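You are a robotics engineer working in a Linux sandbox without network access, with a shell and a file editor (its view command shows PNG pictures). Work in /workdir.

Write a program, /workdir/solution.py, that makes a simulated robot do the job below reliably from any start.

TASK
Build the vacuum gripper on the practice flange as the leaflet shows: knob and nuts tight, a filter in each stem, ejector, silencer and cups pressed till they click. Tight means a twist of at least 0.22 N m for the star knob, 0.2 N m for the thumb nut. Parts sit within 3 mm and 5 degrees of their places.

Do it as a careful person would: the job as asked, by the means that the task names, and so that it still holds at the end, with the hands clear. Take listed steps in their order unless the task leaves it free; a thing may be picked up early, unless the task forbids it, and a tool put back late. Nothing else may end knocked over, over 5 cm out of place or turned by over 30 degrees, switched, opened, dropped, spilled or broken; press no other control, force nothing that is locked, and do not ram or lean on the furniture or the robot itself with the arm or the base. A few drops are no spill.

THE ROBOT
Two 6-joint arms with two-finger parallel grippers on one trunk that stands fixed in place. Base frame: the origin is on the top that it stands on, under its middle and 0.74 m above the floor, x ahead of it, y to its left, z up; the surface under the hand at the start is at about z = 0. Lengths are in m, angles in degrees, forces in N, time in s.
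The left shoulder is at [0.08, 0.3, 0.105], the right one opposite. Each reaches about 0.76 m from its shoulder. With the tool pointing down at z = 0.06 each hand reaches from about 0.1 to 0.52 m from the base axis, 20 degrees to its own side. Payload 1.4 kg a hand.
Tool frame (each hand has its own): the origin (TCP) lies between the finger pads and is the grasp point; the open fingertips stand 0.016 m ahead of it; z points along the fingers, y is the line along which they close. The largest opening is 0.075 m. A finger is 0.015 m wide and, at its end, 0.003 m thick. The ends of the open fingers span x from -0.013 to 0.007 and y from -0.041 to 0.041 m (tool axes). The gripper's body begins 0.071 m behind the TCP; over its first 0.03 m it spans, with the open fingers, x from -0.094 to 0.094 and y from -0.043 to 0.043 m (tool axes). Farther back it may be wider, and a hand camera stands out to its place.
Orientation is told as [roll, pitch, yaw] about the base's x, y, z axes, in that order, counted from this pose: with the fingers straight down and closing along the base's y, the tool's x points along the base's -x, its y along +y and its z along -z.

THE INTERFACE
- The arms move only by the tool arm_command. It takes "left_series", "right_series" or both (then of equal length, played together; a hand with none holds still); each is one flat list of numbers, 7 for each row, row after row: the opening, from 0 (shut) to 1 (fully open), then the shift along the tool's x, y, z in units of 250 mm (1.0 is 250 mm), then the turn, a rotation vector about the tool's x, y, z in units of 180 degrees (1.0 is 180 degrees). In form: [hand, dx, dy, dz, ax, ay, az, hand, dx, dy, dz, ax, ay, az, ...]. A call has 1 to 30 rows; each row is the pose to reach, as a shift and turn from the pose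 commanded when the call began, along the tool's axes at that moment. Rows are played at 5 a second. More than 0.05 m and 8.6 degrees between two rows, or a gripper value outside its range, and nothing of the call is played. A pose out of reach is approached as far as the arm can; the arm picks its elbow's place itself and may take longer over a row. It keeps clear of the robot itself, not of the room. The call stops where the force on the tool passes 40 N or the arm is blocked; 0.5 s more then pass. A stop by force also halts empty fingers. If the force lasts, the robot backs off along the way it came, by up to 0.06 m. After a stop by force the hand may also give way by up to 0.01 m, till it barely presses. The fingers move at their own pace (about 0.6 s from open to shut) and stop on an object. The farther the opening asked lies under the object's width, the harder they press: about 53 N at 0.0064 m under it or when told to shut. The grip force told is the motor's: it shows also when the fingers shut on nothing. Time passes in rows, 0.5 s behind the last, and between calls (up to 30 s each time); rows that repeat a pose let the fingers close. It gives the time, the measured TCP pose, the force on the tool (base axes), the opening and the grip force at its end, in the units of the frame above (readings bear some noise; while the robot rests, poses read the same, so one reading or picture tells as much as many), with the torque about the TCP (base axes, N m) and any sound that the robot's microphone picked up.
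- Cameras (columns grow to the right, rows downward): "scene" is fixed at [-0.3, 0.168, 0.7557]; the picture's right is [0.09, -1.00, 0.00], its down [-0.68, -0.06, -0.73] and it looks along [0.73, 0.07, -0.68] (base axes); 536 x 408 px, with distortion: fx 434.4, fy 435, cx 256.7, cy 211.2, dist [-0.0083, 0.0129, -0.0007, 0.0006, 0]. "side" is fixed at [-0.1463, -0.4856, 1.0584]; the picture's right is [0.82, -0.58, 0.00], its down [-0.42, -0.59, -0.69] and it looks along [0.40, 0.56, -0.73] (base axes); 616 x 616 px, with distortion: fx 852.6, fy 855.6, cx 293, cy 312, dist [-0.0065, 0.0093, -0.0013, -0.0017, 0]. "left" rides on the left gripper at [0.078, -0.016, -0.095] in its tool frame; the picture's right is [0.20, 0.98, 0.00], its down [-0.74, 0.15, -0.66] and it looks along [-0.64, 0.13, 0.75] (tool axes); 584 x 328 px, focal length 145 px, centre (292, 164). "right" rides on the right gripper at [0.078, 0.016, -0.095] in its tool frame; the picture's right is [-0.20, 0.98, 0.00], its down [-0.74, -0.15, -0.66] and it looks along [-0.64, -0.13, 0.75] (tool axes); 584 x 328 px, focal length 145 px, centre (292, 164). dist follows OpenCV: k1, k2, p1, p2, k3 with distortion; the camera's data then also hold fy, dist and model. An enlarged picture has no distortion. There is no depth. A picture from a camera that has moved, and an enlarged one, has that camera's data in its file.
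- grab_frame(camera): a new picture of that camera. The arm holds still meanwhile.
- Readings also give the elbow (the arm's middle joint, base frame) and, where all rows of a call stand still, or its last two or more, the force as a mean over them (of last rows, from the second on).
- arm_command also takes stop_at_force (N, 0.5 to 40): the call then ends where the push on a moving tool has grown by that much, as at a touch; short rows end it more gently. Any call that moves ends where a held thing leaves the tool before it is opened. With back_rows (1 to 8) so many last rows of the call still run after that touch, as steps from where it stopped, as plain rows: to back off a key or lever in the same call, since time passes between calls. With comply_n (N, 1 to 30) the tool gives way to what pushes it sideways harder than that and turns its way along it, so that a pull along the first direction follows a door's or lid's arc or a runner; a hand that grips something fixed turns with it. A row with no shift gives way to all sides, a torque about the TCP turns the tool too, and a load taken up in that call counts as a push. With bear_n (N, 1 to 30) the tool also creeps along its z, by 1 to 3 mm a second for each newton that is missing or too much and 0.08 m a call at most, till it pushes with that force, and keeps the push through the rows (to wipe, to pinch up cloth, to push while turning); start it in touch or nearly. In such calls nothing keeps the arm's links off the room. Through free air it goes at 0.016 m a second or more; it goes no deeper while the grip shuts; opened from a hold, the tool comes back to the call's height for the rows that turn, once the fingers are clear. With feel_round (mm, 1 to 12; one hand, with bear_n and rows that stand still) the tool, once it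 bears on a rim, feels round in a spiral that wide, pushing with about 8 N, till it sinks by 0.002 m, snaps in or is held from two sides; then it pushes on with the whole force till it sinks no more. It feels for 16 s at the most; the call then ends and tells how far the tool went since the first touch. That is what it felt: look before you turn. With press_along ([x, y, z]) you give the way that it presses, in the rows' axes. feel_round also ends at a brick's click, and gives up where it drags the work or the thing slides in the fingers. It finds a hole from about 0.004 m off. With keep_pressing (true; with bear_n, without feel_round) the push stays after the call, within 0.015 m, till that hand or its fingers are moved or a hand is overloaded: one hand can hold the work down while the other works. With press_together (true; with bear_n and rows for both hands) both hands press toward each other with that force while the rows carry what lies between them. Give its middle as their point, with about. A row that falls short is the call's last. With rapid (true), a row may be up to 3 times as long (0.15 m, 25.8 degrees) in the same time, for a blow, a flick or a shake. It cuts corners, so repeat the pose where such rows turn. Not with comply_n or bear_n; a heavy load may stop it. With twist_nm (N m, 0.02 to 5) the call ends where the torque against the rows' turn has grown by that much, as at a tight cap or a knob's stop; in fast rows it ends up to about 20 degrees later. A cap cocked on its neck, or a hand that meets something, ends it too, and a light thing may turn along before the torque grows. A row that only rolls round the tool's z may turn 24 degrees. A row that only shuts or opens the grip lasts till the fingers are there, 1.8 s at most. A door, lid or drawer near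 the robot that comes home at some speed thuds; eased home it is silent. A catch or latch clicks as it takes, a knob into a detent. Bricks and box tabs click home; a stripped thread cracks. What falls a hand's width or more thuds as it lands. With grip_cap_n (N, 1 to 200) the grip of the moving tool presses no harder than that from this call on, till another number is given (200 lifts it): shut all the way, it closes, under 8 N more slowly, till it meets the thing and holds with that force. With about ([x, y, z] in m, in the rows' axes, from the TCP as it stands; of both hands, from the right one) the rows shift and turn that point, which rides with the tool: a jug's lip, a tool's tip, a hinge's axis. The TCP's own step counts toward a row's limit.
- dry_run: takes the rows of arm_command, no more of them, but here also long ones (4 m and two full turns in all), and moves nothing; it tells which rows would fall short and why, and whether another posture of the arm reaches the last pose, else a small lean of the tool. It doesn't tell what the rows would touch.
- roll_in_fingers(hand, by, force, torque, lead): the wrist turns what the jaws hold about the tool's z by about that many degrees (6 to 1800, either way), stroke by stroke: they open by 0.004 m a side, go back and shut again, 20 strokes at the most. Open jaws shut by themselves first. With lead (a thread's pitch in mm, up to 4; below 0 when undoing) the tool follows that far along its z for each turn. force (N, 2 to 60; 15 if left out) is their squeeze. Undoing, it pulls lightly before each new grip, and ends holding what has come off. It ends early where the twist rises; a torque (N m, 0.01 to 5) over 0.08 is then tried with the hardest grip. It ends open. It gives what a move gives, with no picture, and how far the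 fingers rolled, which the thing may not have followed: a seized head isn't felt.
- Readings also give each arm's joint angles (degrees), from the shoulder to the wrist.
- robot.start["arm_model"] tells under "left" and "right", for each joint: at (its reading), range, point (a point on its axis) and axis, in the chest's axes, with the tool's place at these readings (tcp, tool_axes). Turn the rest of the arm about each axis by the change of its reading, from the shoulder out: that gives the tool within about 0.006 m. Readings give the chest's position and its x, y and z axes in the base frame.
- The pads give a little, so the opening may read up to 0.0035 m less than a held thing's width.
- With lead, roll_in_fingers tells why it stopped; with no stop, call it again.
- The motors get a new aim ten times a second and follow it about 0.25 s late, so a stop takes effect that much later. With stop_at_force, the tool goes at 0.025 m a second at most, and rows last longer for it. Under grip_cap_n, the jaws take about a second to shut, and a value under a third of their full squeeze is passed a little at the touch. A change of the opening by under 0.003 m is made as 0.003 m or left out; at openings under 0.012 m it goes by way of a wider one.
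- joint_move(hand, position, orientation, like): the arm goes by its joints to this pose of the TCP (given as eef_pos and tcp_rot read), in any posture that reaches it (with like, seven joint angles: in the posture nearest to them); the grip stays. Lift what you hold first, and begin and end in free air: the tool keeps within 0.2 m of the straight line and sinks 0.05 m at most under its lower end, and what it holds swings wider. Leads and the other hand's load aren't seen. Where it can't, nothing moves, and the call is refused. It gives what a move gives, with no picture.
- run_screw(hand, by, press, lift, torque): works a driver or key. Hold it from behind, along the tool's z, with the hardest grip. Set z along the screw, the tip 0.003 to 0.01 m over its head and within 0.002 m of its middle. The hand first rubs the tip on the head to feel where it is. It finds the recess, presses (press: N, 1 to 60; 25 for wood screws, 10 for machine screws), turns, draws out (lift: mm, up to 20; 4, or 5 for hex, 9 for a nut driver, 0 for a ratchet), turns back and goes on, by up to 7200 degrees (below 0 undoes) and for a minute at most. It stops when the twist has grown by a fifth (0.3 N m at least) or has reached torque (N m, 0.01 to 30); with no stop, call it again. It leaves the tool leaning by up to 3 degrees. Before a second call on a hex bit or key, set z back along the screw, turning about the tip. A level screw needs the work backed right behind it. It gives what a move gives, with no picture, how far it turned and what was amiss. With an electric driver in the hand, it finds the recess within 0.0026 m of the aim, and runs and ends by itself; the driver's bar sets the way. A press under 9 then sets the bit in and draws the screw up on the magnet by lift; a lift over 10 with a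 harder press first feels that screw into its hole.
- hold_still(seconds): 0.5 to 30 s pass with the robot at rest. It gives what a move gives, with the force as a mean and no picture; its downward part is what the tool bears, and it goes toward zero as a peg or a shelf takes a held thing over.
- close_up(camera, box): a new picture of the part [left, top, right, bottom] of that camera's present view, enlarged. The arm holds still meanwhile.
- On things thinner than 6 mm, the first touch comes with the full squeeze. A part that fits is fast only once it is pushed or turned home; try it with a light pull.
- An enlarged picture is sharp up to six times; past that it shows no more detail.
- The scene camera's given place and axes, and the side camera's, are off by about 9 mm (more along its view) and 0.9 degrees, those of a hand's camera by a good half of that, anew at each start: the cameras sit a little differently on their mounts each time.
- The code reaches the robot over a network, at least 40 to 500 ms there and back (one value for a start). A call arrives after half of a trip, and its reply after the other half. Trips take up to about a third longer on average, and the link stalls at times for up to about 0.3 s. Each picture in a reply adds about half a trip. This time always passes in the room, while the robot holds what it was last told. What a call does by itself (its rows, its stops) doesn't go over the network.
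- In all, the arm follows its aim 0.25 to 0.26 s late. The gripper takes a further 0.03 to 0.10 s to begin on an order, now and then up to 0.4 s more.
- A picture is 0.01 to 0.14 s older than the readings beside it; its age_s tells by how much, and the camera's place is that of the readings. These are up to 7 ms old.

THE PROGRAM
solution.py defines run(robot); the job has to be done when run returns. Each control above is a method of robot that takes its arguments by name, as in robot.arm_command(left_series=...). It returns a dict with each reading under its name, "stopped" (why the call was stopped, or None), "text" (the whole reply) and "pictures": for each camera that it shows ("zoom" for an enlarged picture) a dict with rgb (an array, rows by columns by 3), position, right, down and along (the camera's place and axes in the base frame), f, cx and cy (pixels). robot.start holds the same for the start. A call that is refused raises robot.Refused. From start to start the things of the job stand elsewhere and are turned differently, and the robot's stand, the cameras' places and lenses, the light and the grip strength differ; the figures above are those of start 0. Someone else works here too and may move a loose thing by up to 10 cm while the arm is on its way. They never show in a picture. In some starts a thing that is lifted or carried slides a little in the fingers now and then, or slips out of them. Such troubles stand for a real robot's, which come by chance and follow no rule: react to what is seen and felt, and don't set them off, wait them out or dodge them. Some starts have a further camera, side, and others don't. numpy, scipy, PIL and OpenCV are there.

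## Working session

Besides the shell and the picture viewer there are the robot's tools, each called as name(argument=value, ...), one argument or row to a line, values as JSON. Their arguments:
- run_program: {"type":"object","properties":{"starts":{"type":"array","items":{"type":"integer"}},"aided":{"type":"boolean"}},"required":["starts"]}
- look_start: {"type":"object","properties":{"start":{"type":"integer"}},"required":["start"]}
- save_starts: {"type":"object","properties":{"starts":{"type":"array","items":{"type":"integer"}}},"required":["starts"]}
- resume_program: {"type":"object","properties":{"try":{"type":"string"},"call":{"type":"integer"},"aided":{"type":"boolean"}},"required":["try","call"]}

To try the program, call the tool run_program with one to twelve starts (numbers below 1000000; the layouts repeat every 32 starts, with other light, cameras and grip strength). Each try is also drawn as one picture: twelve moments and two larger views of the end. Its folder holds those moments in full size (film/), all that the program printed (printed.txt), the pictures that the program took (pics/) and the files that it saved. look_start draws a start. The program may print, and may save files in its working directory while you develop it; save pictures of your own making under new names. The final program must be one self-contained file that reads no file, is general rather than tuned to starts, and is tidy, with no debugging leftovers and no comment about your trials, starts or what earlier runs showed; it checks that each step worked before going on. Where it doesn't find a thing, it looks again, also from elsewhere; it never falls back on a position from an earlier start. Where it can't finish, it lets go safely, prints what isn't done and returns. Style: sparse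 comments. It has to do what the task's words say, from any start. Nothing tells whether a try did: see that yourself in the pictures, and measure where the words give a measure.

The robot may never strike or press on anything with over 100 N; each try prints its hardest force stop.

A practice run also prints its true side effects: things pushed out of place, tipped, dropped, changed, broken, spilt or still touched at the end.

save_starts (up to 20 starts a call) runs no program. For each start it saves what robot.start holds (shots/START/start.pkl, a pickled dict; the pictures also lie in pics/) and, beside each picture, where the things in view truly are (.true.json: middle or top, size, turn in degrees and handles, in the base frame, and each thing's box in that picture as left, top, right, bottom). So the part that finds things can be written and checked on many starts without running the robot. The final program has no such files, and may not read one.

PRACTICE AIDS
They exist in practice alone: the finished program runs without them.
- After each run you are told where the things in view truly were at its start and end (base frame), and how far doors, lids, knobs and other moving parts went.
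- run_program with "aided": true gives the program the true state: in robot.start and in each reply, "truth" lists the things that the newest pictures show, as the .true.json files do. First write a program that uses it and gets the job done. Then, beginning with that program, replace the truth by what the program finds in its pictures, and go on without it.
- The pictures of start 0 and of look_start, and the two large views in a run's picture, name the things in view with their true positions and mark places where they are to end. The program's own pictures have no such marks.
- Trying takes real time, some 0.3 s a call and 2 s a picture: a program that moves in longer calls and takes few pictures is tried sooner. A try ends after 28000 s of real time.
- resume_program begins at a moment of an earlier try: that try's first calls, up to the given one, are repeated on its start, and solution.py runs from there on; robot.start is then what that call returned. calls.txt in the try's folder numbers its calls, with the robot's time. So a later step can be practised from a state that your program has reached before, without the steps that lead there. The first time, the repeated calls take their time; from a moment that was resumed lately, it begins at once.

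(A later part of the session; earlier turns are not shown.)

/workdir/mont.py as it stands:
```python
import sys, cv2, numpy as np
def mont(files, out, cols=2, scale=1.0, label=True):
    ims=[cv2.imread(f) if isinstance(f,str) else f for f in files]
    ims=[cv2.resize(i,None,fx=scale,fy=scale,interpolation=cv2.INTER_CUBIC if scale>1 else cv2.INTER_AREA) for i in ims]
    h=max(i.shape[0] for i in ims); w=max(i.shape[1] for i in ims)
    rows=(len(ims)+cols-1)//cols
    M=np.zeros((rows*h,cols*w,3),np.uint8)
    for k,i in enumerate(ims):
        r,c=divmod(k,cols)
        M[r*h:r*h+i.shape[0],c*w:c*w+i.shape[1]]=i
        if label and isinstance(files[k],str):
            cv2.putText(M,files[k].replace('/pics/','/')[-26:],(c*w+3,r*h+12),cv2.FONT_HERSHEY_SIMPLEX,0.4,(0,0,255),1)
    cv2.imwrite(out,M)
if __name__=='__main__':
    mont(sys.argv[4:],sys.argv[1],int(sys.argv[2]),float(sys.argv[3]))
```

```bash
cd /workdir; head -80 runs/004_start0/printed.txt | cut -c1-220; ls runs/004_start0 runs/004_start0/pics | head -20
```

```text
['Refused', 'start'] /workdir/runs/004_start0 3.13.15 (main, Aug  5 2026, 12:25:43) [GCC 15.3.0]
0.4140770435333252
clock: 1.0
left_eef_pos: [0.3976, 0.2961, 0.1211]
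left_tcp_rot: [-0.3, 0.9, 0.0]
left_wrist_force: [-1.1, -0.5, -0.3]
left_wrist_torque: [0.0, 0.01, -0.02]
left_gripper_width: 0.0749
left_gripper_force: 0.0
left_joint angles: [0.5, 25.6, 0.0, 74.2, 81.1, 89.7, 0.4]
left_elbow: [0.1939, 0.2988, 0.3434]
right_eef_pos: [0.3875, -0.2211, 0.1187]
right_tcp_rot: [-0.2, 2.1, -0.2]
right_wrist_force: [0.2, 0.1, 1.1]
right_wrist_torque: [-0.03, 0.02, -0.03]
right_gripper_width: 0.0749
right_gripper_force: 0.1
right_joint angles: [11.9, 26.2, 0.0, 74.0, 81.8, 89.8, 12.0]
right_elbow: [0.194, -0.2719, 0.3419]
left joints allow a turn about the tool's z of: [120.0, -120.0]
chest position: [-0.0002, -0.0001, 0.105]
chest axes: [[1.0, 0.0, 0.0], [0.0, 1.0, 0.0], [0.0, 0.0, 1.0]]
{'stopped': <class 'NoneType'>, 'text': <class 'str'>, 'clock': <class 'float'>, 'left_eef_pos': <class 'list'>, 'left_tcp_rot': <class 'list'>, 'left_wrist_force': <class 'list'>, 'left_wrist_torque': <class 'list'>, 'l
up 1.0 [0.3976, 0.2961, 0.1211] [-0.3, 0.9, 0.0] [-1.1, -0.5, -0.3] [0.5, 25.6, 0.0, 74.2, 81.1, 89.7, 0.4] None []
still 1.8 [0.3976, 0.2961, 0.1211] [-0.3, 0.9, 0.0] [-0.4, 0.1, 0.0] [0.5, 25.6, 0.0, 74.2, 81.1, 89.7, 0.4] None []
0.32097458839416504
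still 2.7 [0.3977, 0.2961, 0.1211] [-0.3, 0.9, 0.0] [-1.0, 1.3, -0.1] [0.5, 25.6, 0.0, 74.2, 81.1, 89.7, 0.4] None []
0.3538045883178711
still 3.5 [0.3977, 0.2961, 0.1211] [-0.3, 0.9, 0.0] [-0.1, 0.1, 0.0] [0.5, 25.6, 0.0, 74.2, 81.1, 89.7, 0.4] None []
0.32724547386169434
(0.001, 0, 0) 4.3 [0.3975, 0.2959, 0.1213] [-0.3, 0.9, -0.1] [0.4, -1.2, 0.1] [0.5, 25.6, 0.0, 74.2, 81.2, 89.7, 0.4] None []
(0.001, 0, 0) 5.2 [0.3976, 0.2964, 0.1213] [-0.3, 0.9, 0.0] [0.3, -0.7, -0.4] [0.4, 25.6, 0.0, 74.2, 81.2, 89.7, 0.4] None []
(0.001, 0, 0) 6.0 [0.3957, 0.2963, 0.12] [-0.3, 1.4, 0.0] [0.9, 0.0, -0.9] [0.5, 25.6, 0.0, 74.6, 81.2, 89.7, 0.4] None []
(0.001, 0, 0) 6.8 [0.3944, 0.2958, 0.1196] [-0.3, 1.5, -0.1] [0.6, 0.3, -0.1] [0.5, 25.3, 0.0, 75.0, 81.2, 89.7, 0.4] None []
(0.001, 0, 0) 7.7 [0.3944, 0.2958, 0.1196] [-0.3, 1.5, -0.1] [0.7, 0.4, 0.4] [0.5, 25.3, 0.0, 75.0, 81.2, 89.7, 0.4] None []
(-0.001, 0, 0) 8.5 [0.3943, 0.2958, 0.1196] [-0.3, 1.5, -0.1] [0.3, 0.9, 0.5] [0.5, 25.3, 0.0, 75.0, 81.2, 89.7, 0.4] None []
(-0.001, 0, 0) 9.3 [0.3945, 0.2957, 0.1201] [-0.3, 1.5, -0.1] [-0.2, -0.6, 0.2] [0.5, 25.3, 0.0, 74.9, 81.2, 89.7, 0.4] None []
(-0.001, 0, 0) 10.2 [0.3949, 0.296, 0.1203] [-0.3, 1.4, -0.1] [0.0, 0.2, -0.9] [0.5, 25.3, 0.0, 74.9, 81.2, 89.7, 0.4] None []
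(-0.001, 0, 0) 11.0 [0.3959, 0.2959, 0.1209] [-0.3, 1.2, -0.1] [-0.5, -0.2, -0.4] [0.5, 25.4, 0.0, 74.7, 81.2, 89.7, 0.4] None []
(-0.001, 0, 0) 11.8 [0.3968, 0.2959, 0.1214] [-0.3, 1.1, -0.1] [-1.1, 0.3, -1.0] [0.5, 25.5, 0.0, 74.3, 81.3, 89.7, 0.4] None []
(-0.001, 0, 0) 12.7 [0.3985, 0.296, 0.1206] [-0.3, 1.1, -0.1] [-0.3, -0.1, -0.1] [0.5, 25.9, 0.0, 73.9, 81.3, 89.7, 0.4] None []
(-0.001, 0, 0) 13.5 [0.3992, 0.2961, 0.121] [-0.3, 1.0, -0.1] [0.8, 0.6, 0.1] [0.5, 26.0, 0.0, 73.6, 81.4, 89.7, 0.4] None []
(-0.001, 0, 0) 14.3 [0.4, 0.2969, 0.1216] [-0.3, 1.0, 0.0] [-0.4, -0.5, -0.7] [0.4, 26.2, 0.0, 73.2, 81.6, 89.7, 0.4] None []
(0, 0.001, 0) 15.2 [0.4008, 0.2967, 0.1211] [-0.3, 1.0, 0.0] [-1.1, 0.7, -0.6] [0.4, 26.4, 0.0, 73.1, 81.6, 89.7, 0.4] None []
(0, 0.001, 0) 16.0 [0.4005, 0.2968, 0.1213] [-0.3, 1.0, 0.0] [-0.2, -0.7, -0.6] [0.4, 26.4, 0.0, 73.0, 81.6, 89.7, 0.4] None []
(0, 0.001, 0) 16.8 [0.4005, 0.2977, 0.1214] [-0.3, 1.0, 0.0] [-0.3, -0.1, -0.3] [0.2, 26.4, 0.0, 73.0, 81.6, 89.7, 0.3] None []
(0, 0.001, 0) 17.7 [0.4005, 0.2977, 0.1214] [-0.3, 1.0, 0.0] [-0.4, -0.9, -0.1] [0.2, 26.4, 0.0, 73.0, 81.6, 89.7, 0.3] None []
(0, 0.001, 0) 18.5 [0.4008, 0.2996, 0.1216] [-0.3, 1.0, 0.1] [-1.1, -0.7, -0.6] [0.0, 26.5, 0.0, 72.8, 81.7, 89.7, 0.0] None []
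(0, -0.001, 0) 19.3 [0.4012, 0.2983, 0.1212] [-0.3, 1.0, -0.1] [0.4, -0.2, -0.6] [0.2, 26.5, 0.0, 72.8, 81.7, 89.7, 0.1] None []
(0, -0.001, 0) 20.2 [0.4009, 0.2988, 0.121] [-0.3, 1.1, 0.0] [-0.2, -0.7, 0.2] [0.1, 26.6, 0.0, 72.8, 81.7, 89.7, 0.0] None []
(0, -0.001, 0) 21.0 [0.4011, 0.2981, 0.1212] [-0.3, 1.1, -0.1] [-0.5, -0.1, -0.7] [0.2, 26.6, 0.0, 72.8, 81.7, 89.7, 0.1] None []
(0, -0.001, 0) 21.8 [0.4013, 0.2977, 0.1212] [-0.3, 1.0, -0.1] [0.4, 0.7, -0.3] [0.2, 26.6, 0.0, 72.8, 81.7, 89.7, 0.1] None []
(0, -0.001, 0) 22.7 [0.4013, 0.2967, 0.1212] [-0.3, 1.0, -0.1] [-0.9, -0.1, -0.2] [0.4, 26.6, 0.0, 72.8, 81.7, 89.7, 0.3] None []
(0, -0.001, 0) 23.5 [0.4014, 0.2955, 0.121] [-0.3, 1.0, -0.1] [-1.1, 1.0, 0.0] [0.5, 26.6, 0.0, 72.8, 81.7, 89.7, 0.4] None []
(0, -0.001, 0) 24.3 [0.4012, 0.2945, 0.1208] [-0.3, 1.1, -0.1] [1.0, 0.5, 1.9] [0.7, 26.6, 0.0, 72.8, 81.7, 89.7, 0.6] None []
(0, -0.001, 0) 25.1 [0.401, 0.2937, 0.1208] [-0.3, 1.1, -0.1] [0.0, -0.2, -0.7] [0.8, 26.6, 0.0, 72.8, 81.7, 89.7, 0.7] None []
(0, 0, 0.001) 26.0 [0.401, 0.2938, 0.1208] [-0.3, 1.1, -0.1] [-0.8, -0.6, 0.0] [0.8, 26.6, 0.0, 72.8, 81.7, 89.7, 0.7] None []
(0, 0, 0.001) 26.8 [0.4012, 0.2939, 0.1202] [-0.3, 1.1, -0.1] [0.3, 1.1, -0.8] [0.8, 26.6, 0.0, 73.0, 81.6, 89.7, 0.7] None []
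(0, 0, 0.001) 27.6 [0.4008, 0.2937, 0.1187] [-0.3, 1.2, -0.1] [0.3, 0.6, 0.1] [0.8, 26.6, 0.0, 73.3, 81.3, 89.7, 0.7] None []
(0, 0, 0.001) 28.5 [0.4005, 0.2941, 0.1176] [-0.3, 1.3, -0.1] [0.7, 0.2, 0.0] [0.8, 26.6, 0.0, 73.5, 81.1, 89.7, 0.7] None []
(0, 0, 0.001) 29.3 [0.401, 0.2941, 0.116] [-0.3, 1.2, 0.0] [1.0, 0.5, 0.5] [0.7, 26.6, 0.0, 73.9, 80.7, 89.7, 0.7] None []
(0, 0, -0.001) 30.1 [0.4006, 0.2939, 0.1163] [-0.3, 1.3, 0.0] [0.1, 0.0, 0.6] [0.8, 26.6, 0.0, 73.9, 80.8, 89.7, 0.7] None []
(0, 0, -0.001) 31.0 [0.4008, 0.2944, 0.1171] [-0.3, 1.2, 0.0] [-0.8, -0.1, -0.7] [0.7, 26.6, 0.0, 73.7, 81.0, 89.7, 0.7] None []
(0, 0, -0.001) 31.8 [0.4005, 0.2939, 0.1174] [-0.3, 1.3, 0.0] [-0.4, 0.2, 0.4] [0.8, 26.6, 0.0, 73.6, 81.0, 89.7, 0.8] None []
(0, 0, -0.001) 32.6 [0.4005, 0.2936, 0.1183] [-0.3, 1.3, -0.1] [-0.6, 1.1, -0.7] [0.8, 26.6, 0.0, 73.4, 81.3, 89.7, 0.8] None []
(0, 0, -0.001) 33.5 [0.4003, 0.2942, 0.1192] [-0.3, 1.3, 0.0] [-1.1, 0.8, -0.4] [0.8, 26.6, 0.0, 73.3, 81.4, 89.7, 0.8] None []
(0, 0, -0.001) 34.3 [0.4001, 0.2937, 0.1196] [-0.3, 1.3, 0.0] [-1.3, 0.0, -0.9] [0.8, 26.6, 0.0, 73.1, 81.6, 89.7, 0.8] None []
(0, 0, -0.001) 35.1 [0.4001, 0.2933, 0.1213] [-0.3, 1.3, -0.1] [-0.1, 0.3, -0.4] [0.9, 26.6, 0.0, 72.8, 81.9, 89.7, 0.8] None []
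(0, 0, -0.001) 36.0 [0.3998, 0.2937, 0.1221] [-0.3, 1.3, 0.0] [-1.8, 0.3, 0.1] [0.8, 26.5, 0.0, 72.7, 82.1, 89.7, 0.8] None []
(0, 0, -0.001) 36.8 [0.3999, 0.2935, 0.1236] [-0.3, 1.3, 0.0] [-1.2, 0.3, -1.2] [0.8, 26.5, 0.0, 72.3, 82.4, 89.7, 0.8] None []
(0, 0, -0.001) 37.6 [0.3999, 0.2932, 0.1249] [-0.3, 1.3, -0.1] [-1.1, 0.9, -1.1] [0.9, 26.6, 0.0, 72.0, 82.7, 89.7, 0.8] None []
left hand would fall short: row 1, 2 (row 1: joint 4 at its end (1 is at the shoulder); short by 0.066 m and 0.0 degrees; no clear posture reaches the last pose from here; it does with the tool turned by [0.0, -30.0, 0.0
dict_keys(['stopped', 'text', 'left hand would fall short', 'pictures'])
clock: 38.9
left_eef_pos: [0.3502, 0.2982, 0.1501]
left_tcp_rot: [-0.2, -19.8, 0.1]
left_wrist_force: [0.3, 0.1, 1.0]
left_wrist_torque: [0.01, 0.02, -0.04]
left_gripper_width: 0.0749
left_gripper_force: 0.1
runs/004_start0:
calls.txt
film
film.png
pics
printed.txt
solution.py

runs/004_start0/pics:
000_left.json
000_left.png
000_right.json
000_right.png
000_scene.json
000_scene.png
000_side.json
000_side.png
055_left.json
055_left.png
056_side.json
```

```bash
cd /workdir; df -h . | tail -1; mkdir -p src; cat > src/kin.py <<'E'
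import math

import cv2
import numpy as np
from scipy.spatial.transform import Rotation

DOWN = np.diag([-1.0, 1.0, -1.0])
UP = np.array([0.0, 0.0, 1.0])


def rot(v):
    return Rotation.from_rotvec(np.asarray(v, float)).as_matrix()


def rotvec(R):
    return Rotation.from_matrix(R).as_rotvec()


def rx(a):
    c, s = math.cos(a), math.sin(a)
    return np.array([[1, 0, 0], [0, c, -s], [0, s, c]])


def ry(a):
    c, s = math.cos(a), math.sin(a)
    return np.array([[c, 0, s], [0, 1, 0], [-s, 0, c]])


def rz(a):
    c, s = math.cos(a), math.sin(a)
    return np.array([[c, -s, 0], [s, c, 0], [0, 0, 1]])


def pose(p=(0, 0, 0), R=None):
    T = np.eye(4)
    T[:3, 3] = p
    if R is not None:
        T[:3, :3] = R
    return T


def inv(T):
    return pose(-T[:3, :3].T @ T[:3, 3], T[:3, :3].T)


def apply(T, P):
    return np.asarray(P, float) @ T[:3, :3].T + T[:3, 3]


def unit(v):
    return np.asarray(v, float) / np.linalg.norm(v)


def wrap(a):
    return (a + math.pi) % (2 * math.pi) - math.pi


def rpy_to_R(rpy):
    return Rotation.from_euler('xyz', rpy, degrees=True).as_matrix() @ DOWN


def R_to_rpy(R):
    return Rotation.from_matrix(R @ DOWN).as_euler('xyz', degrees=True)


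# Joint vector: turn, shoulder, elbow, wrist pitch, wrist yaw, roll; radians, the same sense on both arms.
SIDE = {'left': 1, 'right': -1}
UPPER, FORE, FORE_BEND = 0.264, 0.25224, math.atan2(0.06, 0.245)
WRIST, HAND, CRANK = 0.074, 0.1663, 0.044
LOW = np.radians([-148, -88, 16, -88, -88, -118])
HIGH = np.radians([148, 118, 175, 88, 88, 118])


def foot(hand):
    return np.array([0.06, 0.3 * SIDE[hand], 0.105])


def joints_of(hand, angles):
    a, s = np.radians(angles), SIDE[hand]
    return np.array([-s * a[0], a[1], a[3], a[4], s * (a[5] - math.pi / 2), -s * a[6]])


def chain(hand, q):
    """Points on the six joint axes, the axes, and the tool's pose."""
    R1 = rz(q[0])
    shoulder = foot(hand) + 0.02 * R1[:, 0]
    elbow = shoulder + UPPER * (R1 @ ry(q[1]))[:, 2]
    wrist = elbow + FORE * (R1 @ ry(q[1] + q[2] - FORE_BEND))[:, 2]
    R4 = R1 @ ry(q[1] + q[2] + q[3])
    cross = wrist + WRIST * R4[:, 2]
    R5 = R4 @ rx(-q[4])
    R6 = R5 @ rz(-q[5])
    T = pose(cross + R6 @ [CRANK, 0, HAND], R6)
    points = np.array([foot(hand), shoulder, elbow, wrist, cross, cross])
    axes = np.array([UP, R1[:, 1], R1[:, 1], R1[:, 1], -R4[:, 0], -R5[:, 2]])
    return points, axes, T


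def forward(hand, q):
    return chain(hand, q)[2]


def inverse(hand, T):
    """Joint vector for a tool pose (limits unchecked), or None if it lies too far."""
    R = T[:3, :3]
    c = T[:3, 3] - R @ [CRANK, 0, HAND] - foot(hand)
    q0 = math.atan2(c[1], c[0])
    L = rz(-q0) @ R
    q4 = math.asin(max(-1.0, min(1.0, L[1, 2])))
    pitch = math.atan2(L[0, 2], L[2, 2]) % (2 * math.pi)
    E = (ry(pitch) @ rx(-q4)).T @ L
    q5 = -math.atan2(E[1, 0], E[0, 0])
    r = math.hypot(c[0], c[1]) - 0.02 - WRIST * math.sin(pitch)
    h = c[2] - WRIST * math.cos(pitch)
    cos = (r * r + h * h - UPPER ** 2 - FORE ** 2) / (2 * UPPER * FORE)
    if abs(cos) > 1:
        return None
    bend = math.acos(cos)
    q1 = math.atan2(r, h) - math.atan2(FORE * math.sin(bend), UPPER + FORE * math.cos(bend))
    q2 = bend + FORE_BEND
    return np.array([q0, q1, q2, pitch - q1 - q2, q4, q5])


def slack(hand, T):
    """Degrees left to the nearest joint limit; negative when out of reach."""
    q = inverse(hand, T)
    return -90.0 if q is None else math.degrees(min((q - LOW).min(), (HIGH - q).min()))
E
cat > t.py <<'E'
import sys; sys.path.insert(0,'src')
from kin import *
import pickle
for s in (0,6,17):
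    st=pickle.load(open(f'shots/{s}/start.pkl','rb'))
    for h in ('left','right'):
        m=st['arm_model'][h]
        q=joints_of(h,m['at']); P,A,T=chain(h,q)
        print(h,m['at'],np.round(T[:3,3]-np.array(m['tcp'])-[0,0,0.105],4),np.round(np.degrees(rotvec(T[:3,:3].T@np.array(m['tool_axes']).T)),2), np.abs(inverse(h,T)-q).max())
        ax=np.array(m['axis'])[[0,1,3,4,5,6]]; print(np.round((ax*A).sum(1),3))
        p=st['pictures'][h]; C=pose(p['position'],np.array([p['right'],p['down'],p['along']]).T)
        Tm=pose(st[h+'_eef_pos'],rpy_to_R(st[h+'_tcp_rot']))
        print(np.round(inv(Tm)@C,4)[:3].tolist(),p['f'])
E
python3 t.py
```

```text
/dev/vda        252G  1.5G   80G   2% /
left [0.43, 25.7, 0.0, 78.7, 76.82, 89.74, 0.42] [-0.      0.0006 -0.    ] [ 0.   -0.   -0.84] 4.440892098500626e-16
[-1.  1.  1.  1.  1.  1.]
[[0.202, -0.7398, -0.6419, 0.0785], [0.9794, 0.152, 0.133, -0.0171], [-0.0008, -0.6555, 0.7551, -0.0953]] 145.2
right [11.92, 26.24, 0.0, 73.98, 81.85, 89.79, 12.04] [ 0.0038 -0.0179 -0.0001] [-0.   -0.   24.08] 1.1102230246251565e-15
[ 1.  1.  1.  1. -1. -1.]
[[-0.2042, -0.7387, -0.6424, 0.0777], [0.9789, -0.1536, -0.1346, 0.0164], [0.0008, -0.6564, 0.7545, -0.0957]] 145.2
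left [0.37, 25.76, 0.0, 78.11, 77.55, 90.52, 0.55] [ 0.      0.0009 -0.    ] [ 0.    0.01 -1.1 ] 6.661338147750939e-16
[-1.  1.  1.  1.  1.  1.]
[[0.2021, -0.739, -0.6427, 0.0763], [0.9793, 0.1526, 0.1327, -0.0157], [0.0001, -0.6561, 0.7545, -0.0953]] 145.2
right [-62.18, 21.13, 0.0, 81.32, 76.73, 90.32, -62.05] [ 0.0688  0.0363 -0.0005] [   0.    -0.  -124.1] 2.220446049250313e-16
[ 1.  1.  1.  1. -1. -1.]
[[-0.2038, -0.7385, -0.6427, 0.0781], [0.979, -0.1535, -0.134, 0.0163], [0.0003, -0.6565, 0.7543, -0.0963]] 145.2
left [0.38, 25.85, 0.0, 77.42, 78.18, 89.86, 0.44] [ 0.0001  0.0007 -0.0001] [ 0.    0.   -0.88] 8.881784197001252e-16
[-1.  1.  1.  1.  1.  1.]
[[0.2013, -0.7376, -0.6446, 0.0768], [0.9796, 0.1514, 0.1326, -0.0157], [-0.0001, -0.6581, 0.753, -0.0954]] 145.2
right [0.41, 5.36, 0.0, 99.38, 77.72, 90.0, 0.91] [-0.     -0.0014 -0.0001] [-0.01 -0.    1.82] 2.220446049250313e-16
[ 1.  1.  1.  1. -1. -1.]
[[-0.2037, -0.7371, -0.6443, 0.0779], [0.979, -0.1541, -0.1334, 0.0163], [-0.001, -0.6581, 0.753, -0.096]] 145.2
```

```bash
cd /workdir; sed -i 's/s \* (a\[5\] - math.pi \/ 2), -s \* a\[6\]/s * (a[5] - math.pi \/ 2), s * a[6]/' src/kin.py; python3 t.py | grep -v '^\['
cat > src/arm0.py <<'E'


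class Arm:
    def __init__(self, robot, hand):
        self.robot, self.hand = robot, hand
        self.grip = 1.0
        self.take(robot.start)

    def take(self, reply):
        h = self.hand
        self.reply = reply
        self.T = pose(reply[h + '_eef_pos'], rpy_to_R(reply[h + '_tcp_rot']))
        self.q = joints_of(h, reply[h + '_joint angles'])
        self.width = reply[h + '_gripper_width']
        self.force = np.array(reply[h + '_wrist_force'])
        return reply

    def row(self, D, grip=None):
        g = self.grip if grip is None else grip
        return [g, *(D[:3, 3] / 0.25), *(rotvec(D[:3, :3]) / math.pi)]

    def play(self, rows, **options):
        flat = [round(float(v), 6) for row in rows for v in row]
        return self.take(self.robot.arm_command(**{self.hand + '_series': flat}, **options))

    def line(self, goal, step=0.03, **options):
        D = inv(self.T) @ goal
        w = rotvec(D[:3, :3])
        n = max(1, math.ceil(max(np.linalg.norm(D[:3, 3]) / step, np.linalg.norm(w) / 0.14)))
        if n > 30:
            self.line(self.T @ pose(D[:3, 3] / 2, rot(w / 2)), step, **options)
            return self.line(goal, step, **options)
        return self.play([self.row(pose(D[:3, 3] * k / n, rot(w * k / n))) for k in range(1, n + 1)], **options)

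    def go(self, goal, tol=0.002, tries=4, step=0.03):
        for _ in range(tries):
            self.line(goal, step)
            if np.linalg.norm(self.T[:3, 3] - goal[:3, 3]) < tol:
                break

    def set_grip(self, g, **options):
        self.grip = g
        return self.play([self.row(np.eye(4))], **options)

    def jump(self, goal):
        return self.take(self.robot.joint_move(hand=self.hand, position=[float(v) for v in goal[:3, 3]],
                                               orientation=[float(v) for v in R_to_rpy(goal[:3, :3])]))


def tool_at(hand, p, tilt=0.0, roll=0.0):
    a = math.atan2(p[1] - foot(hand)[1], p[0] - foot(hand)[0])
    return pose(p, rz(a) @ ry(-math.radians(tilt)) @ rz(math.radians(roll)) @ DOWN)
E
cat > build.sh <<'E'
#!/bin/bash
cd /workdir; cat "$@" > solution.py; python3 -m py_compile solution.py
E
chmod +x build.sh
cat > src/t1.py <<'E'

import pickle
LOG=[]
def snap(robot, arm, cam, box=None, tag=''):
    r = robot.grab_frame(camera=cam) if box is None else robot.close_up(camera=cam, box=[int(v) for v in box])
    p = r['pictures'][cam if box is None else 'zoom']
    LOG.append(dict(tag=tag,cam=cam,box=box,pic=p,q=arm.q.copy(),T=arm.T.copy(),width=arm.width,truth=r.get('truth')))
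    return p
def px(p, X):
    d=np.array(X)-p['position']
    return np.array([p['cx']+p['f']*d@p['right']/(d@p['along']), p['cy']+p['f']*d@p['down']/(d@p['along'])])
def zoom(robot, arm, p, cam, X, k, tag):
    u=px(p,X); h,w=p['rgb'].shape[:2]
    x0=min(max(u[0]-w/k/2,0),w-w/k); y0=min(max(u[1]-h/k/2,0),h-h/k)
    return snap(robot,arm,cam,[x0,y0,x0+w/k,y0+h/k],tag)
def run(robot):
    L=Arm(robot,'left')
    rng=np.random.default_rng(0)
    L.go(tool_at('left',[0.36,0.3,0.15],15))
    poses=[((0.36,0.3,0.15),15,0),((0.30,0.2,0.15),10,0),((0.25,0.1,0.15),10,0),((0.33,0.1,0.13),5,0),((0.35,0.08,0.13),10,45),((0.35,0.08,0.13),10,90),((0.35,0.08,0.13),10,0),((0.35,0.08,0.13),10,-45),((0.35,0.08,0.13),10,-90),
      ((0.35,0.2,0.15),30,-45),((0.35,0.2,0.15),30,0),((0.35,0.2,0.25),30,0),((0.25,0.2,0.25),30,0),((0.2,0.2,0.15),0,0),((0.2,0.2,0.09),-15,0),((0.2,0.1,0.09),-15,45),((0.35,0.25,0.12),0,0),
      ((0.45,0.35,0.12),10,0),((0.45,0.35,0.12),10,60),((0.45,0.35,0.12),10,0),((0.45,0.35,0.12),10,-60),((0.55,0.45,0.1),30,0),((0.6,0.5,0.1),40,0),((0.66,0.42,0.1),45,0),((0.7,0.4,0.1),55,0),((0.6,0.4,0.15),40,0),((0.36,0.3,0.15),15,0)]
    for p,t,r in poses:
        T=tool_at('left',p,t,r); s=slack('left',T)
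        if s<1: print('skip',p,t,r,s); continue
        L.go(T); pic=snap(robot,L,'left',tag='wide')
        snap(robot,L,'left',[146,40,438,204],'z2')
        snap(robot,L,'side',tag='side')
    pickle.dump(LOG,open('log.pkl','wb'))
E
./build.sh src/kin.py src/arm0.py src/t1.py
```

```text
left [0.43, 25.7, 0.0, 78.7, 76.82, 89.74, 0.42] [-0. -0. -0.] [ 0. -0.  0.] 4.440892098500626e-16
right [11.92, 26.24, 0.0, 73.98, 81.85, 89.79, 12.04] [ 0.      0.     -0.0001] [-0. -0. -0.] 6.661338147750939e-16
left [0.37, 25.76, 0.0, 78.11, 77.55, 90.52, 0.55] [ 0.  0. -0.] [0.   0.01 0.  ] 6.661338147750939e-16
right [-62.18, 21.13, 0.0, 81.32, 76.73, 90.32, -62.05] [ 0.  0. -0.] [ 0.  0. -0.] 2.220446049250313e-16
left [0.38, 25.85, 0.0, 77.42, 78.18, 89.86, 0.44] [ 0.0001  0.     -0.0001] [ 0.  0. -0.] 8.881784197001252e-16
right [0.41, 5.36, 0.0, 99.38, 77.72, 90.0, 0.91] [-0.      0.     -0.0001] [-0.01 -0.    0.  ] 6.661338147750939e-16
```

run_program(
  starts=[0],
  aided=true,
)

```text
start 0: the program ran to its end; ended at 93 s after 142 calls; force stops 0; side effects: none; picture: runs/005_start0/film.png
truly, at the start (base frame, m): gripper frame middle [0.612, 0.511, 0.02], turned -167.0 degrees; cup stem middle [0.458, 0.109, 0.029], turned -120.0 degrees; filter middle [0.414, 0.134, 0.016], turned -120.0 degrees; cup stem middle [0.434, 0.067, 0.029], turned -120.0 degrees; filter middle [0.39, 0.092, 0.016], turned -120.0 degrees; cup stem middle [0.41, 0.026, 0.029], turned -120.0 degrees; filter middle [0.367, 0.05, 0.016], turned -120.0 degrees; cup stem middle [0.386, -0.016, 0.029], turned -120.0 degrees; filter middle [0.343, 0.009, 0.016], turned -120.0 degrees; keeper plate middle [0.754, 0.437, 0.016], turned -47.0 degrees; keeper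 plate middle [0.803, 0.384, 0.016], turned -47.0 degrees; star knob middle [0.214, 0.264, 0.008], turned -124.0 degrees; suction cup middle [0.334, 0.231, 0.018], turned -146.0 degrees; suction cup middle [0.301, 0.128, 0.018], turned -155.0 degrees; suction cup middle [0.226, 0.064, 0.018], turned -155.0 degrees; suction cup middle [0.169, -0.046, 0.018], turned -143.0 degrees
truly, at the end (base frame, m): gripper frame middle [0.612, 0.511, 0.02], turned -167.0 degrees; cup stem middle [0.458, 0.109, 0.029], turned -120.0 degrees; filter middle [0.414, 0.134, 0.016], turned -120.0 degrees; cup stem middle [0.434, 0.067, 0.029], turned -120.0 degrees; filter middle [0.39, 0.092, 0.016], turned -120.0 degrees; cup stem middle [0.41, 0.026, 0.029], turned -120.0 degrees; filter middle [0.367, 0.05, 0.016], turned -120.0 degrees; cup stem middle [0.386, -0.016, 0.029], turned -120.0 degrees; filter middle [0.343, 0.009, 0.016], turned -120.0 degrees; keeper plate middle [0.754, 0.437, 0.016], turned -47.0 degrees; keeper plate middle [0.803, 0.384, 0.016], turned -47.0 degrees; star knob middle [0.214, 0.264, 0.008], turned -124.0 degrees; suction cup middle [0.334, 0.231, 0.018], turned -146.0 degrees; suction cup middle [0.301, 0.128, 0.018], turned -155.0 degrees; suction cup middle [0.226, 0.064, 0.018], turned -155.0 degrees; suction cup middle [0.169, -0.046, 0.018], turned -143.0 degrees
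```

```bash
cd /workdir; cat > t.py <<'E'
import pickle, cv2, numpy as np
from mont import mont
L=pickle.load(open('runs/005_start0/log.pkl','rb'))
W=[l for l in L if l['tag']=='wide']
mont([l['pic']['rgb'][:,:,::-1].copy() for l in W[::2][:12]],'v/a.png',3,1)
S=[l for l in L if l['tag']=='side']
mont([l['pic']['rgb'][:,:,::-1].copy() for l in (S[5],S[8],S[18],S[20],S[23],S[24])],'v/b.png',3,1)
print(W[0]['truth'][:3])
E
python3 t.py
```

```text
[{'name': 'gripper frame', 'centre': [0.612, 0.511, 0.02], 'size': [0.208, 0.136, 0.04], 'yaw': -167.0, 'tilt': 0, 'foot_top_z': [0.0, 0.04]}, {'name': 'cup stem', 'centre': [0.458, 0.109, 0.029], 'size': [0.028, 0.028, 0.05], 'yaw': -120.0, 'tilt': 0, 'foot_top_z': [0.004, 0.054]}, {'name': 'filter', 'centre': [0.414, 0.134, 0.016], 'size': [0.012, 0.012, 0.024], 'yaw': -120.0, 'tilt': 0, 'foot_top_z': [0.004, 0.028]}]
```

View /workdir/v/a.png

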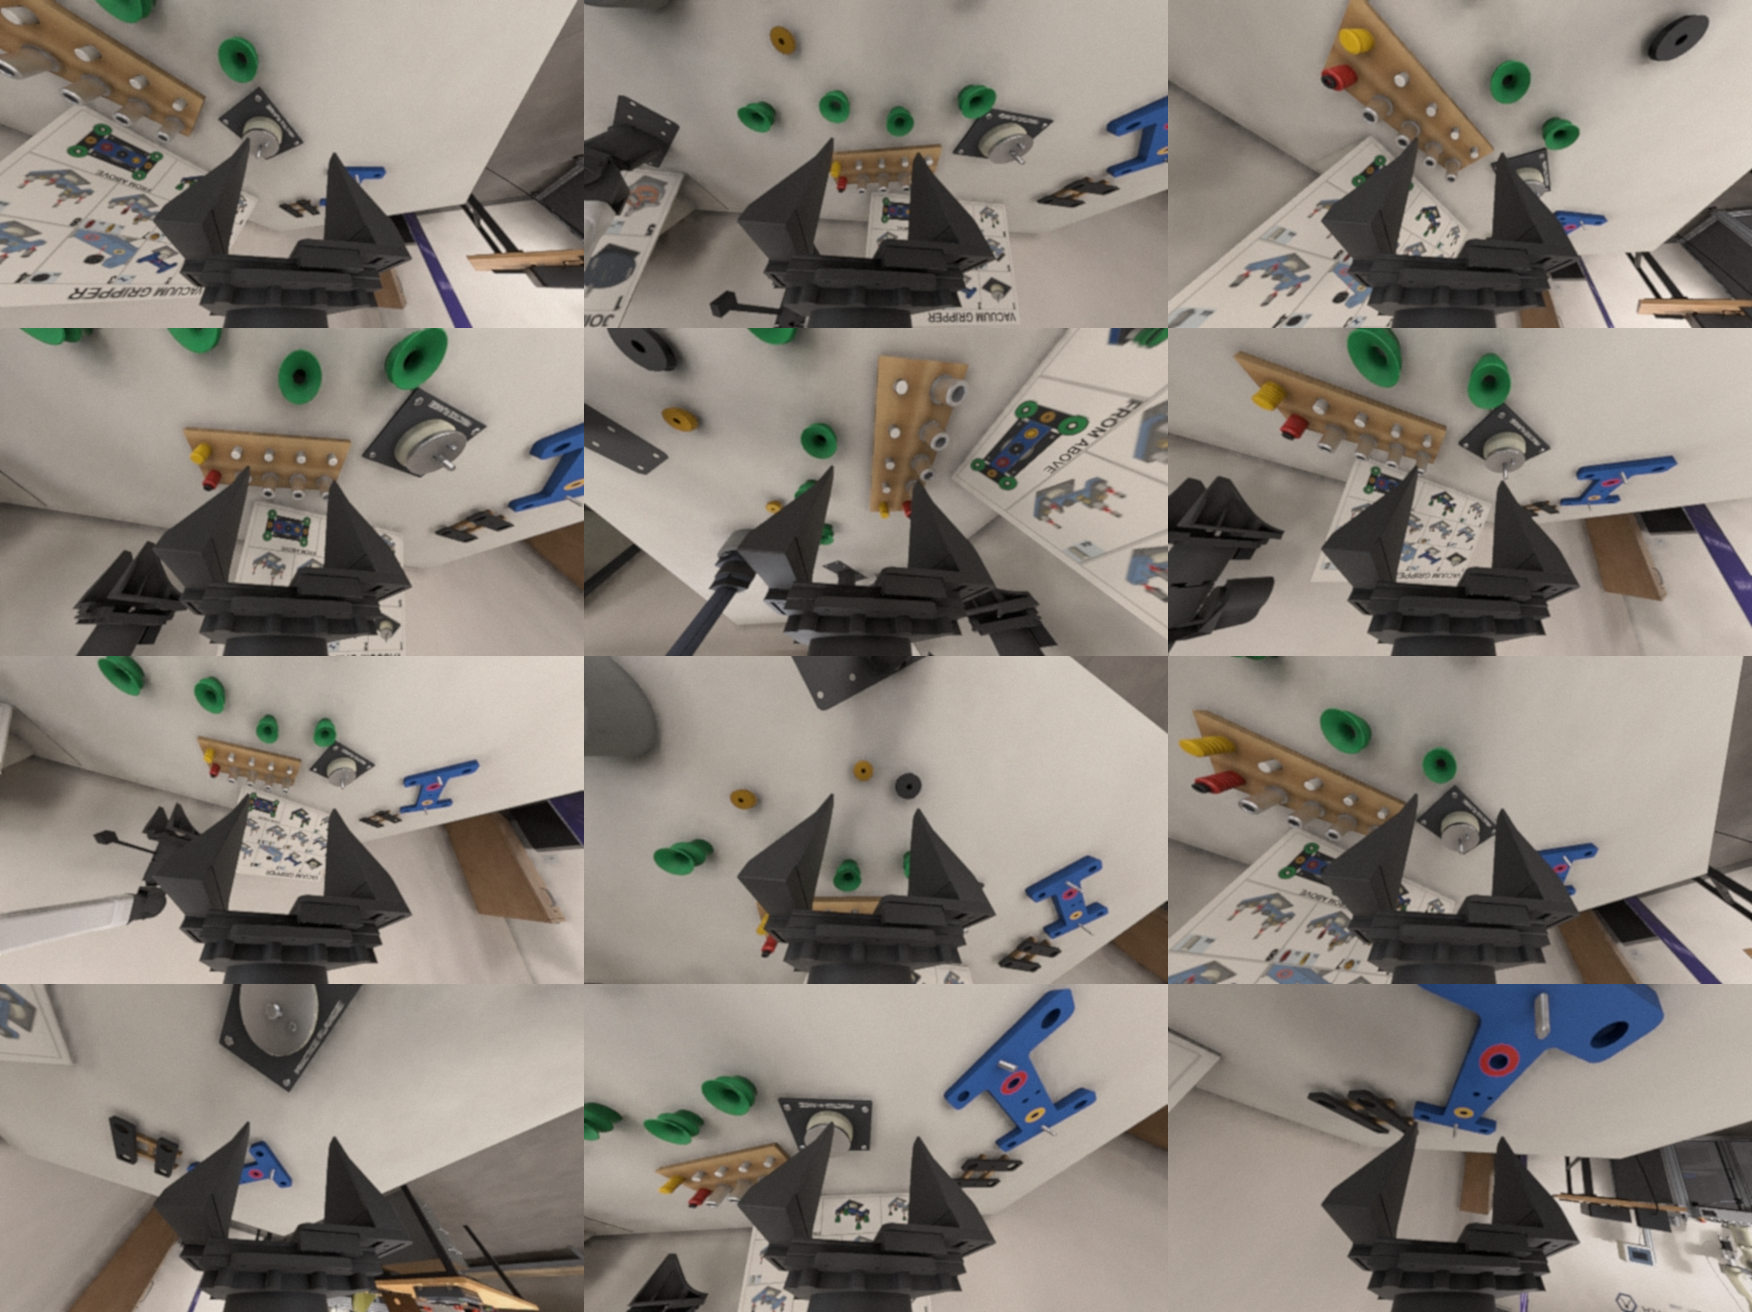

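View /workdir/v/b.png

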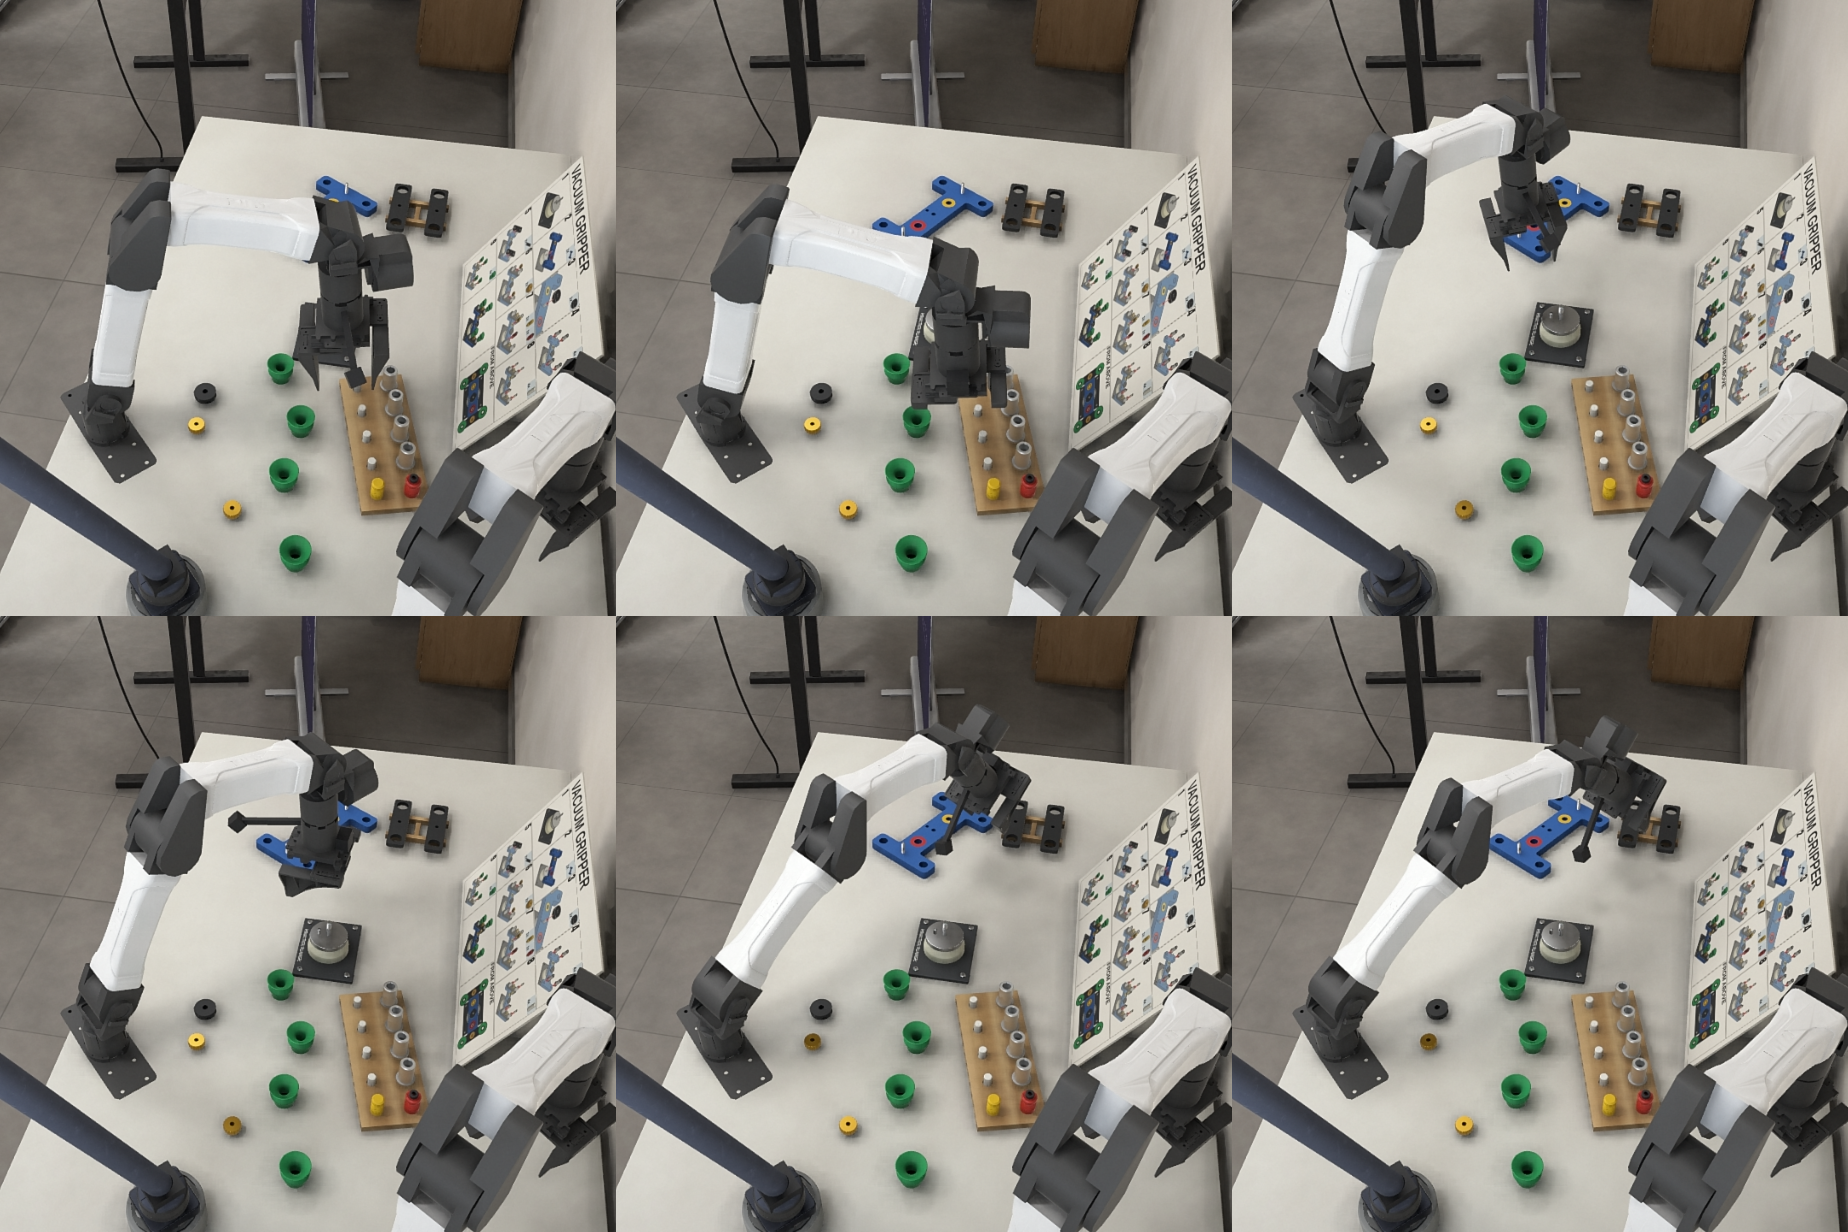

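```bash
cd /workdir; sed -n '1,/^def run/p' src/t1.py | sed '$d' > src/dbg0.py; cat > src/t2.py <<'E'
def run(robot):
    L=Arm(robot,'left')
    S=robot.start['pictures']
    def hand(p,t,r,targets):
        T=tool_at('left',p,t,r); s=slack('left',T)
        if s<1: print('skip',p,t,r,s); return
        L.go(T); pic=snap(robot,L,'left',tag='wide')
        for n,X,k in targets: zoom(robot,L,pic,'left',X,k,n)
    fl=[0.445,0.27,0.03]
    hand((0.36,0.3,0.15),15,0,[])
    hand((0.25,0.45,0.13),0,0,[])
    for cam in('side','scene'):
        for n,X,k in [('flange',fl,6),('frame',[0.612,0.511,0.02],4.5),('keep',[0.78,0.41,0.016],6),('tray1',[0.43,0.09,0.03],6),('tray2',[0.35,-0.03,0.03],6),('cup',[0.26,0.1,0.02],6),('knob',[0.2,0.24,0.01],6)]:
            zoom(robot,L,S[cam],cam,X,k,n)
    hand((0.30,0.3,0.10),0,0,[('knob',[0.214,0.264,0.008],5),('cup',[0.334,0.231,0.018],4)])
    hand((0.21,0.26,0.06),0,0,[('knob',[0.214,0.264,0.008],5),('nut',[0.18,0.21,0.008],5)])
    hand((0.334,0.231,0.07),20,0,[('cup',[0.334,0.231,0.018],3)])
    hand((0.46,0.27,0.10),10,0,[('flange',fl,2.5)])
    hand((0.50,0.27,0.10),20,0,[('flange',fl,2.0)])
    hand((0.445,0.27,0.10),20,50,[('flange',fl,2.5)])
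    hand((0.445,0.27,0.10),20,-50,[('flange',fl,2.5)])
    hand((0.44,0.2,0.12),20,0,[])
    hand((0.41,0.06,0.09),15,0,[('tray',[0.4,0.06,0.02],2),('tray',[0.41,0.026,0.03],4)])
    hand((0.35,-0.04,0.09),20,0,[('tray',[0.34,-0.045,0.02],4)])
    hand((0.44,0.2,0.12),20,0,[])
    hand((0.58,0.5,0.10),35,0,[('frame',[0.612,0.511,0.02],2)])
    hand((0.70,0.42,0.10),55,0,[('keep',[0.78,0.41,0.016],3)])
    hand((0.36,0.4,0.15),15,0,[])
    snap(robot,L,'left',[195,100,390,210],'fingers')
    L.set_grip(0.5); snap(robot,L,'left',[195,100,390,210],'fingers')
    L.set_grip(0.0); snap(robot,L,'left',[195,100,390,210],'fingers'); snap(robot,L,'left',tag='wide')
    for g in (0.0,1.0):
      L.set_grip(g)
      for roll in (0,45,-45):
        L.go(tool_at('left',(0.36,0.4,0.15),15,roll))
        zoom(robot,L,S['side'],'side',L.T[:3,3]+[0,0,0.05],4,'grip')
    pickle.dump(LOG,open('log.pkl','wb'))
E
./build.sh src/kin.py src/arm0.py src/dbg0.py src/t2.py
```

```text
(no output)
```

run_program(
  starts=[0],
)

```text
start 0: the program ran to its end; ended at 83 s after 108 calls; force stops 0; side effects: none; picture: runs/006_start0/film.png
truly, at the start (base frame, m): gripper frame middle [0.612, 0.511, 0.02], turned -167.0 degrees; cup stem middle [0.458, 0.109, 0.029], turned -120.0 degrees; filter middle [0.414, 0.134, 0.016], turned -120.0 degrees; cup stem middle [0.434, 0.067, 0.029], turned -120.0 degrees; filter middle [0.39, 0.092, 0.016], turned -120.0 degrees; cup stem middle [0.41, 0.026, 0.029], turned -120.0 degrees; filter middle [0.367, 0.05, 0.016], turned -120.0 degrees; cup stem middle [0.386, -0.016, 0.029], turned -120.0 degrees; filter middle [0.343, 0.009, 0.016], turned -120.0 degrees; keeper plate middle [0.754, 0.437, 0.016], turned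 -47.0 degrees; keeper plate middle [0.803, 0.384, 0.016], turned -47.0 degrees; star knob middle [0.214, 0.264, 0.008], turned -124.0 degrees; suction cup middle [0.334, 0.231, 0.018], turned -146.0 degrees; suction cup middle [0.301, 0.128, 0.018], turned -155.0 degrees; suction cup middle [0.226, 0.064, 0.018], turned -155.0 degrees; suction cup middle [0.169, -0.046, 0.018], turned -143.0 degrees
truly, at the end (base frame, m): gripper frame middle [0.612, 0.511, 0.02], turned -167.0 degrees; cup stem middle [0.458, 0.109, 0.029], turned -120.0 degrees; filter middle [0.414, 0.134, 0.016], turned -120.0 degrees; cup stem middle [0.434, 0.067, 0.029], turned -120.0 degrees; filter middle [0.39, 0.092, 0.016], turned -120.0 degrees; cup stem middle [0.41, 0.026, 0.029], turned -120.0 degrees; filter middle [0.367, 0.05, 0.016], turned -120.0 degrees; cup stem middle [0.386, -0.016, 0.029], turned -120.0 degrees; filter middle [0.343, 0.009, 0.016], turned -120.0 degrees; keeper plate middle [0.754, 0.437, 0.016], turned -47.0 degrees; keeper plate middle [0.803, 0.384, 0.016], turned -47.0 degrees; star knob middle [0.214, 0.264, 0.008], turned -124.0 degrees; suction cup middle [0.334, 0.231, 0.018], turned -146.0 degrees; suction cup middle [0.301, 0.128, 0.018], turned -155.0 degrees; suction cup middle [0.226, 0.064, 0.018], turned -155.0 degrees; suction cup middle [0.169, -0.046, 0.018], turned -143.0 degrees
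```

```bash
cd /workdir; cat > t.py <<'E'
import pickle, cv2, numpy as np, glob
from mont import mont
L=pickle.load(open(sorted(glob.glob('runs/*_start0/log.pkl'))[-1],'rb'))
im=lambda l:l['pic']['rgb'][:,:,::-1].copy()
mont([im(l) for l in L if l['cam']=='left' and l['tag']!='wide'],'v/a.png',3,1)
mont([im(l) for l in L if l['tag']=='grip'],'v/b.png',3,1)
print([(i,l['cam'],l['tag']) for i,l in enumerate(L)])
E
python3 t.py
```

```text
[(0, 'left', 'wide'), (1, 'left', 'wide'), (2, 'side', 'flange'), (3, 'side', 'frame'), (4, 'side', 'keep'), (5, 'side', 'tray1'), (6, 'side', 'tray2'), (7, 'side', 'cup'), (8, 'side', 'knob'), (9, 'scene', 'flange'), (10, 'scene', 'frame'), (11, 'scene', 'keep'), (12, 'scene', 'tray1'), (13, 'scene', 'tray2'), (14, 'scene', 'cup'), (15, 'scene', 'knob'), (16, 'left', 'wide'), (17, 'left', 'knob'), (18, 'left', 'cup'), (19, 'left', 'wide'), (20, 'left', 'knob'), (21, 'left', 'nut'), (22, 'left', 'wide'), (23, 'left', 'cup'), (24, 'left', 'wide'), (25, 'left', 'flange'), (26, 'left', 'wide'), (27, 'left', 'flange'), (28, 'left', 'wide'), (29, 'left', 'flange'), (30, 'left', 'wide'), (31, 'left', 'flange'), (32, 'left', 'wide'), (33, 'left', 'wide'), (34, 'left', 'tray'), (35, 'left', 'tray'), (36, 'left', 'wide'), (37, 'left', 'tray'), (38, 'left', 'wide'), (39, 'left', 'wide'), (40, 'left', 'frame'), (41, 'left', 'wide'), (42, 'left', 'keep'), (43, 'left', 'wide'), (44, 'left', 'fingers'), (45, 'left', 'fingers'), (46, 'left', 'fingers'), (47, 'left', 'wide'), (48, 'side', 'grip'), (49, 'side', 'grip'), (50, 'side', 'grip'), (51, 'side', 'grip'), (52, 'side', 'grip'), (53, 'side', 'grip')]
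```

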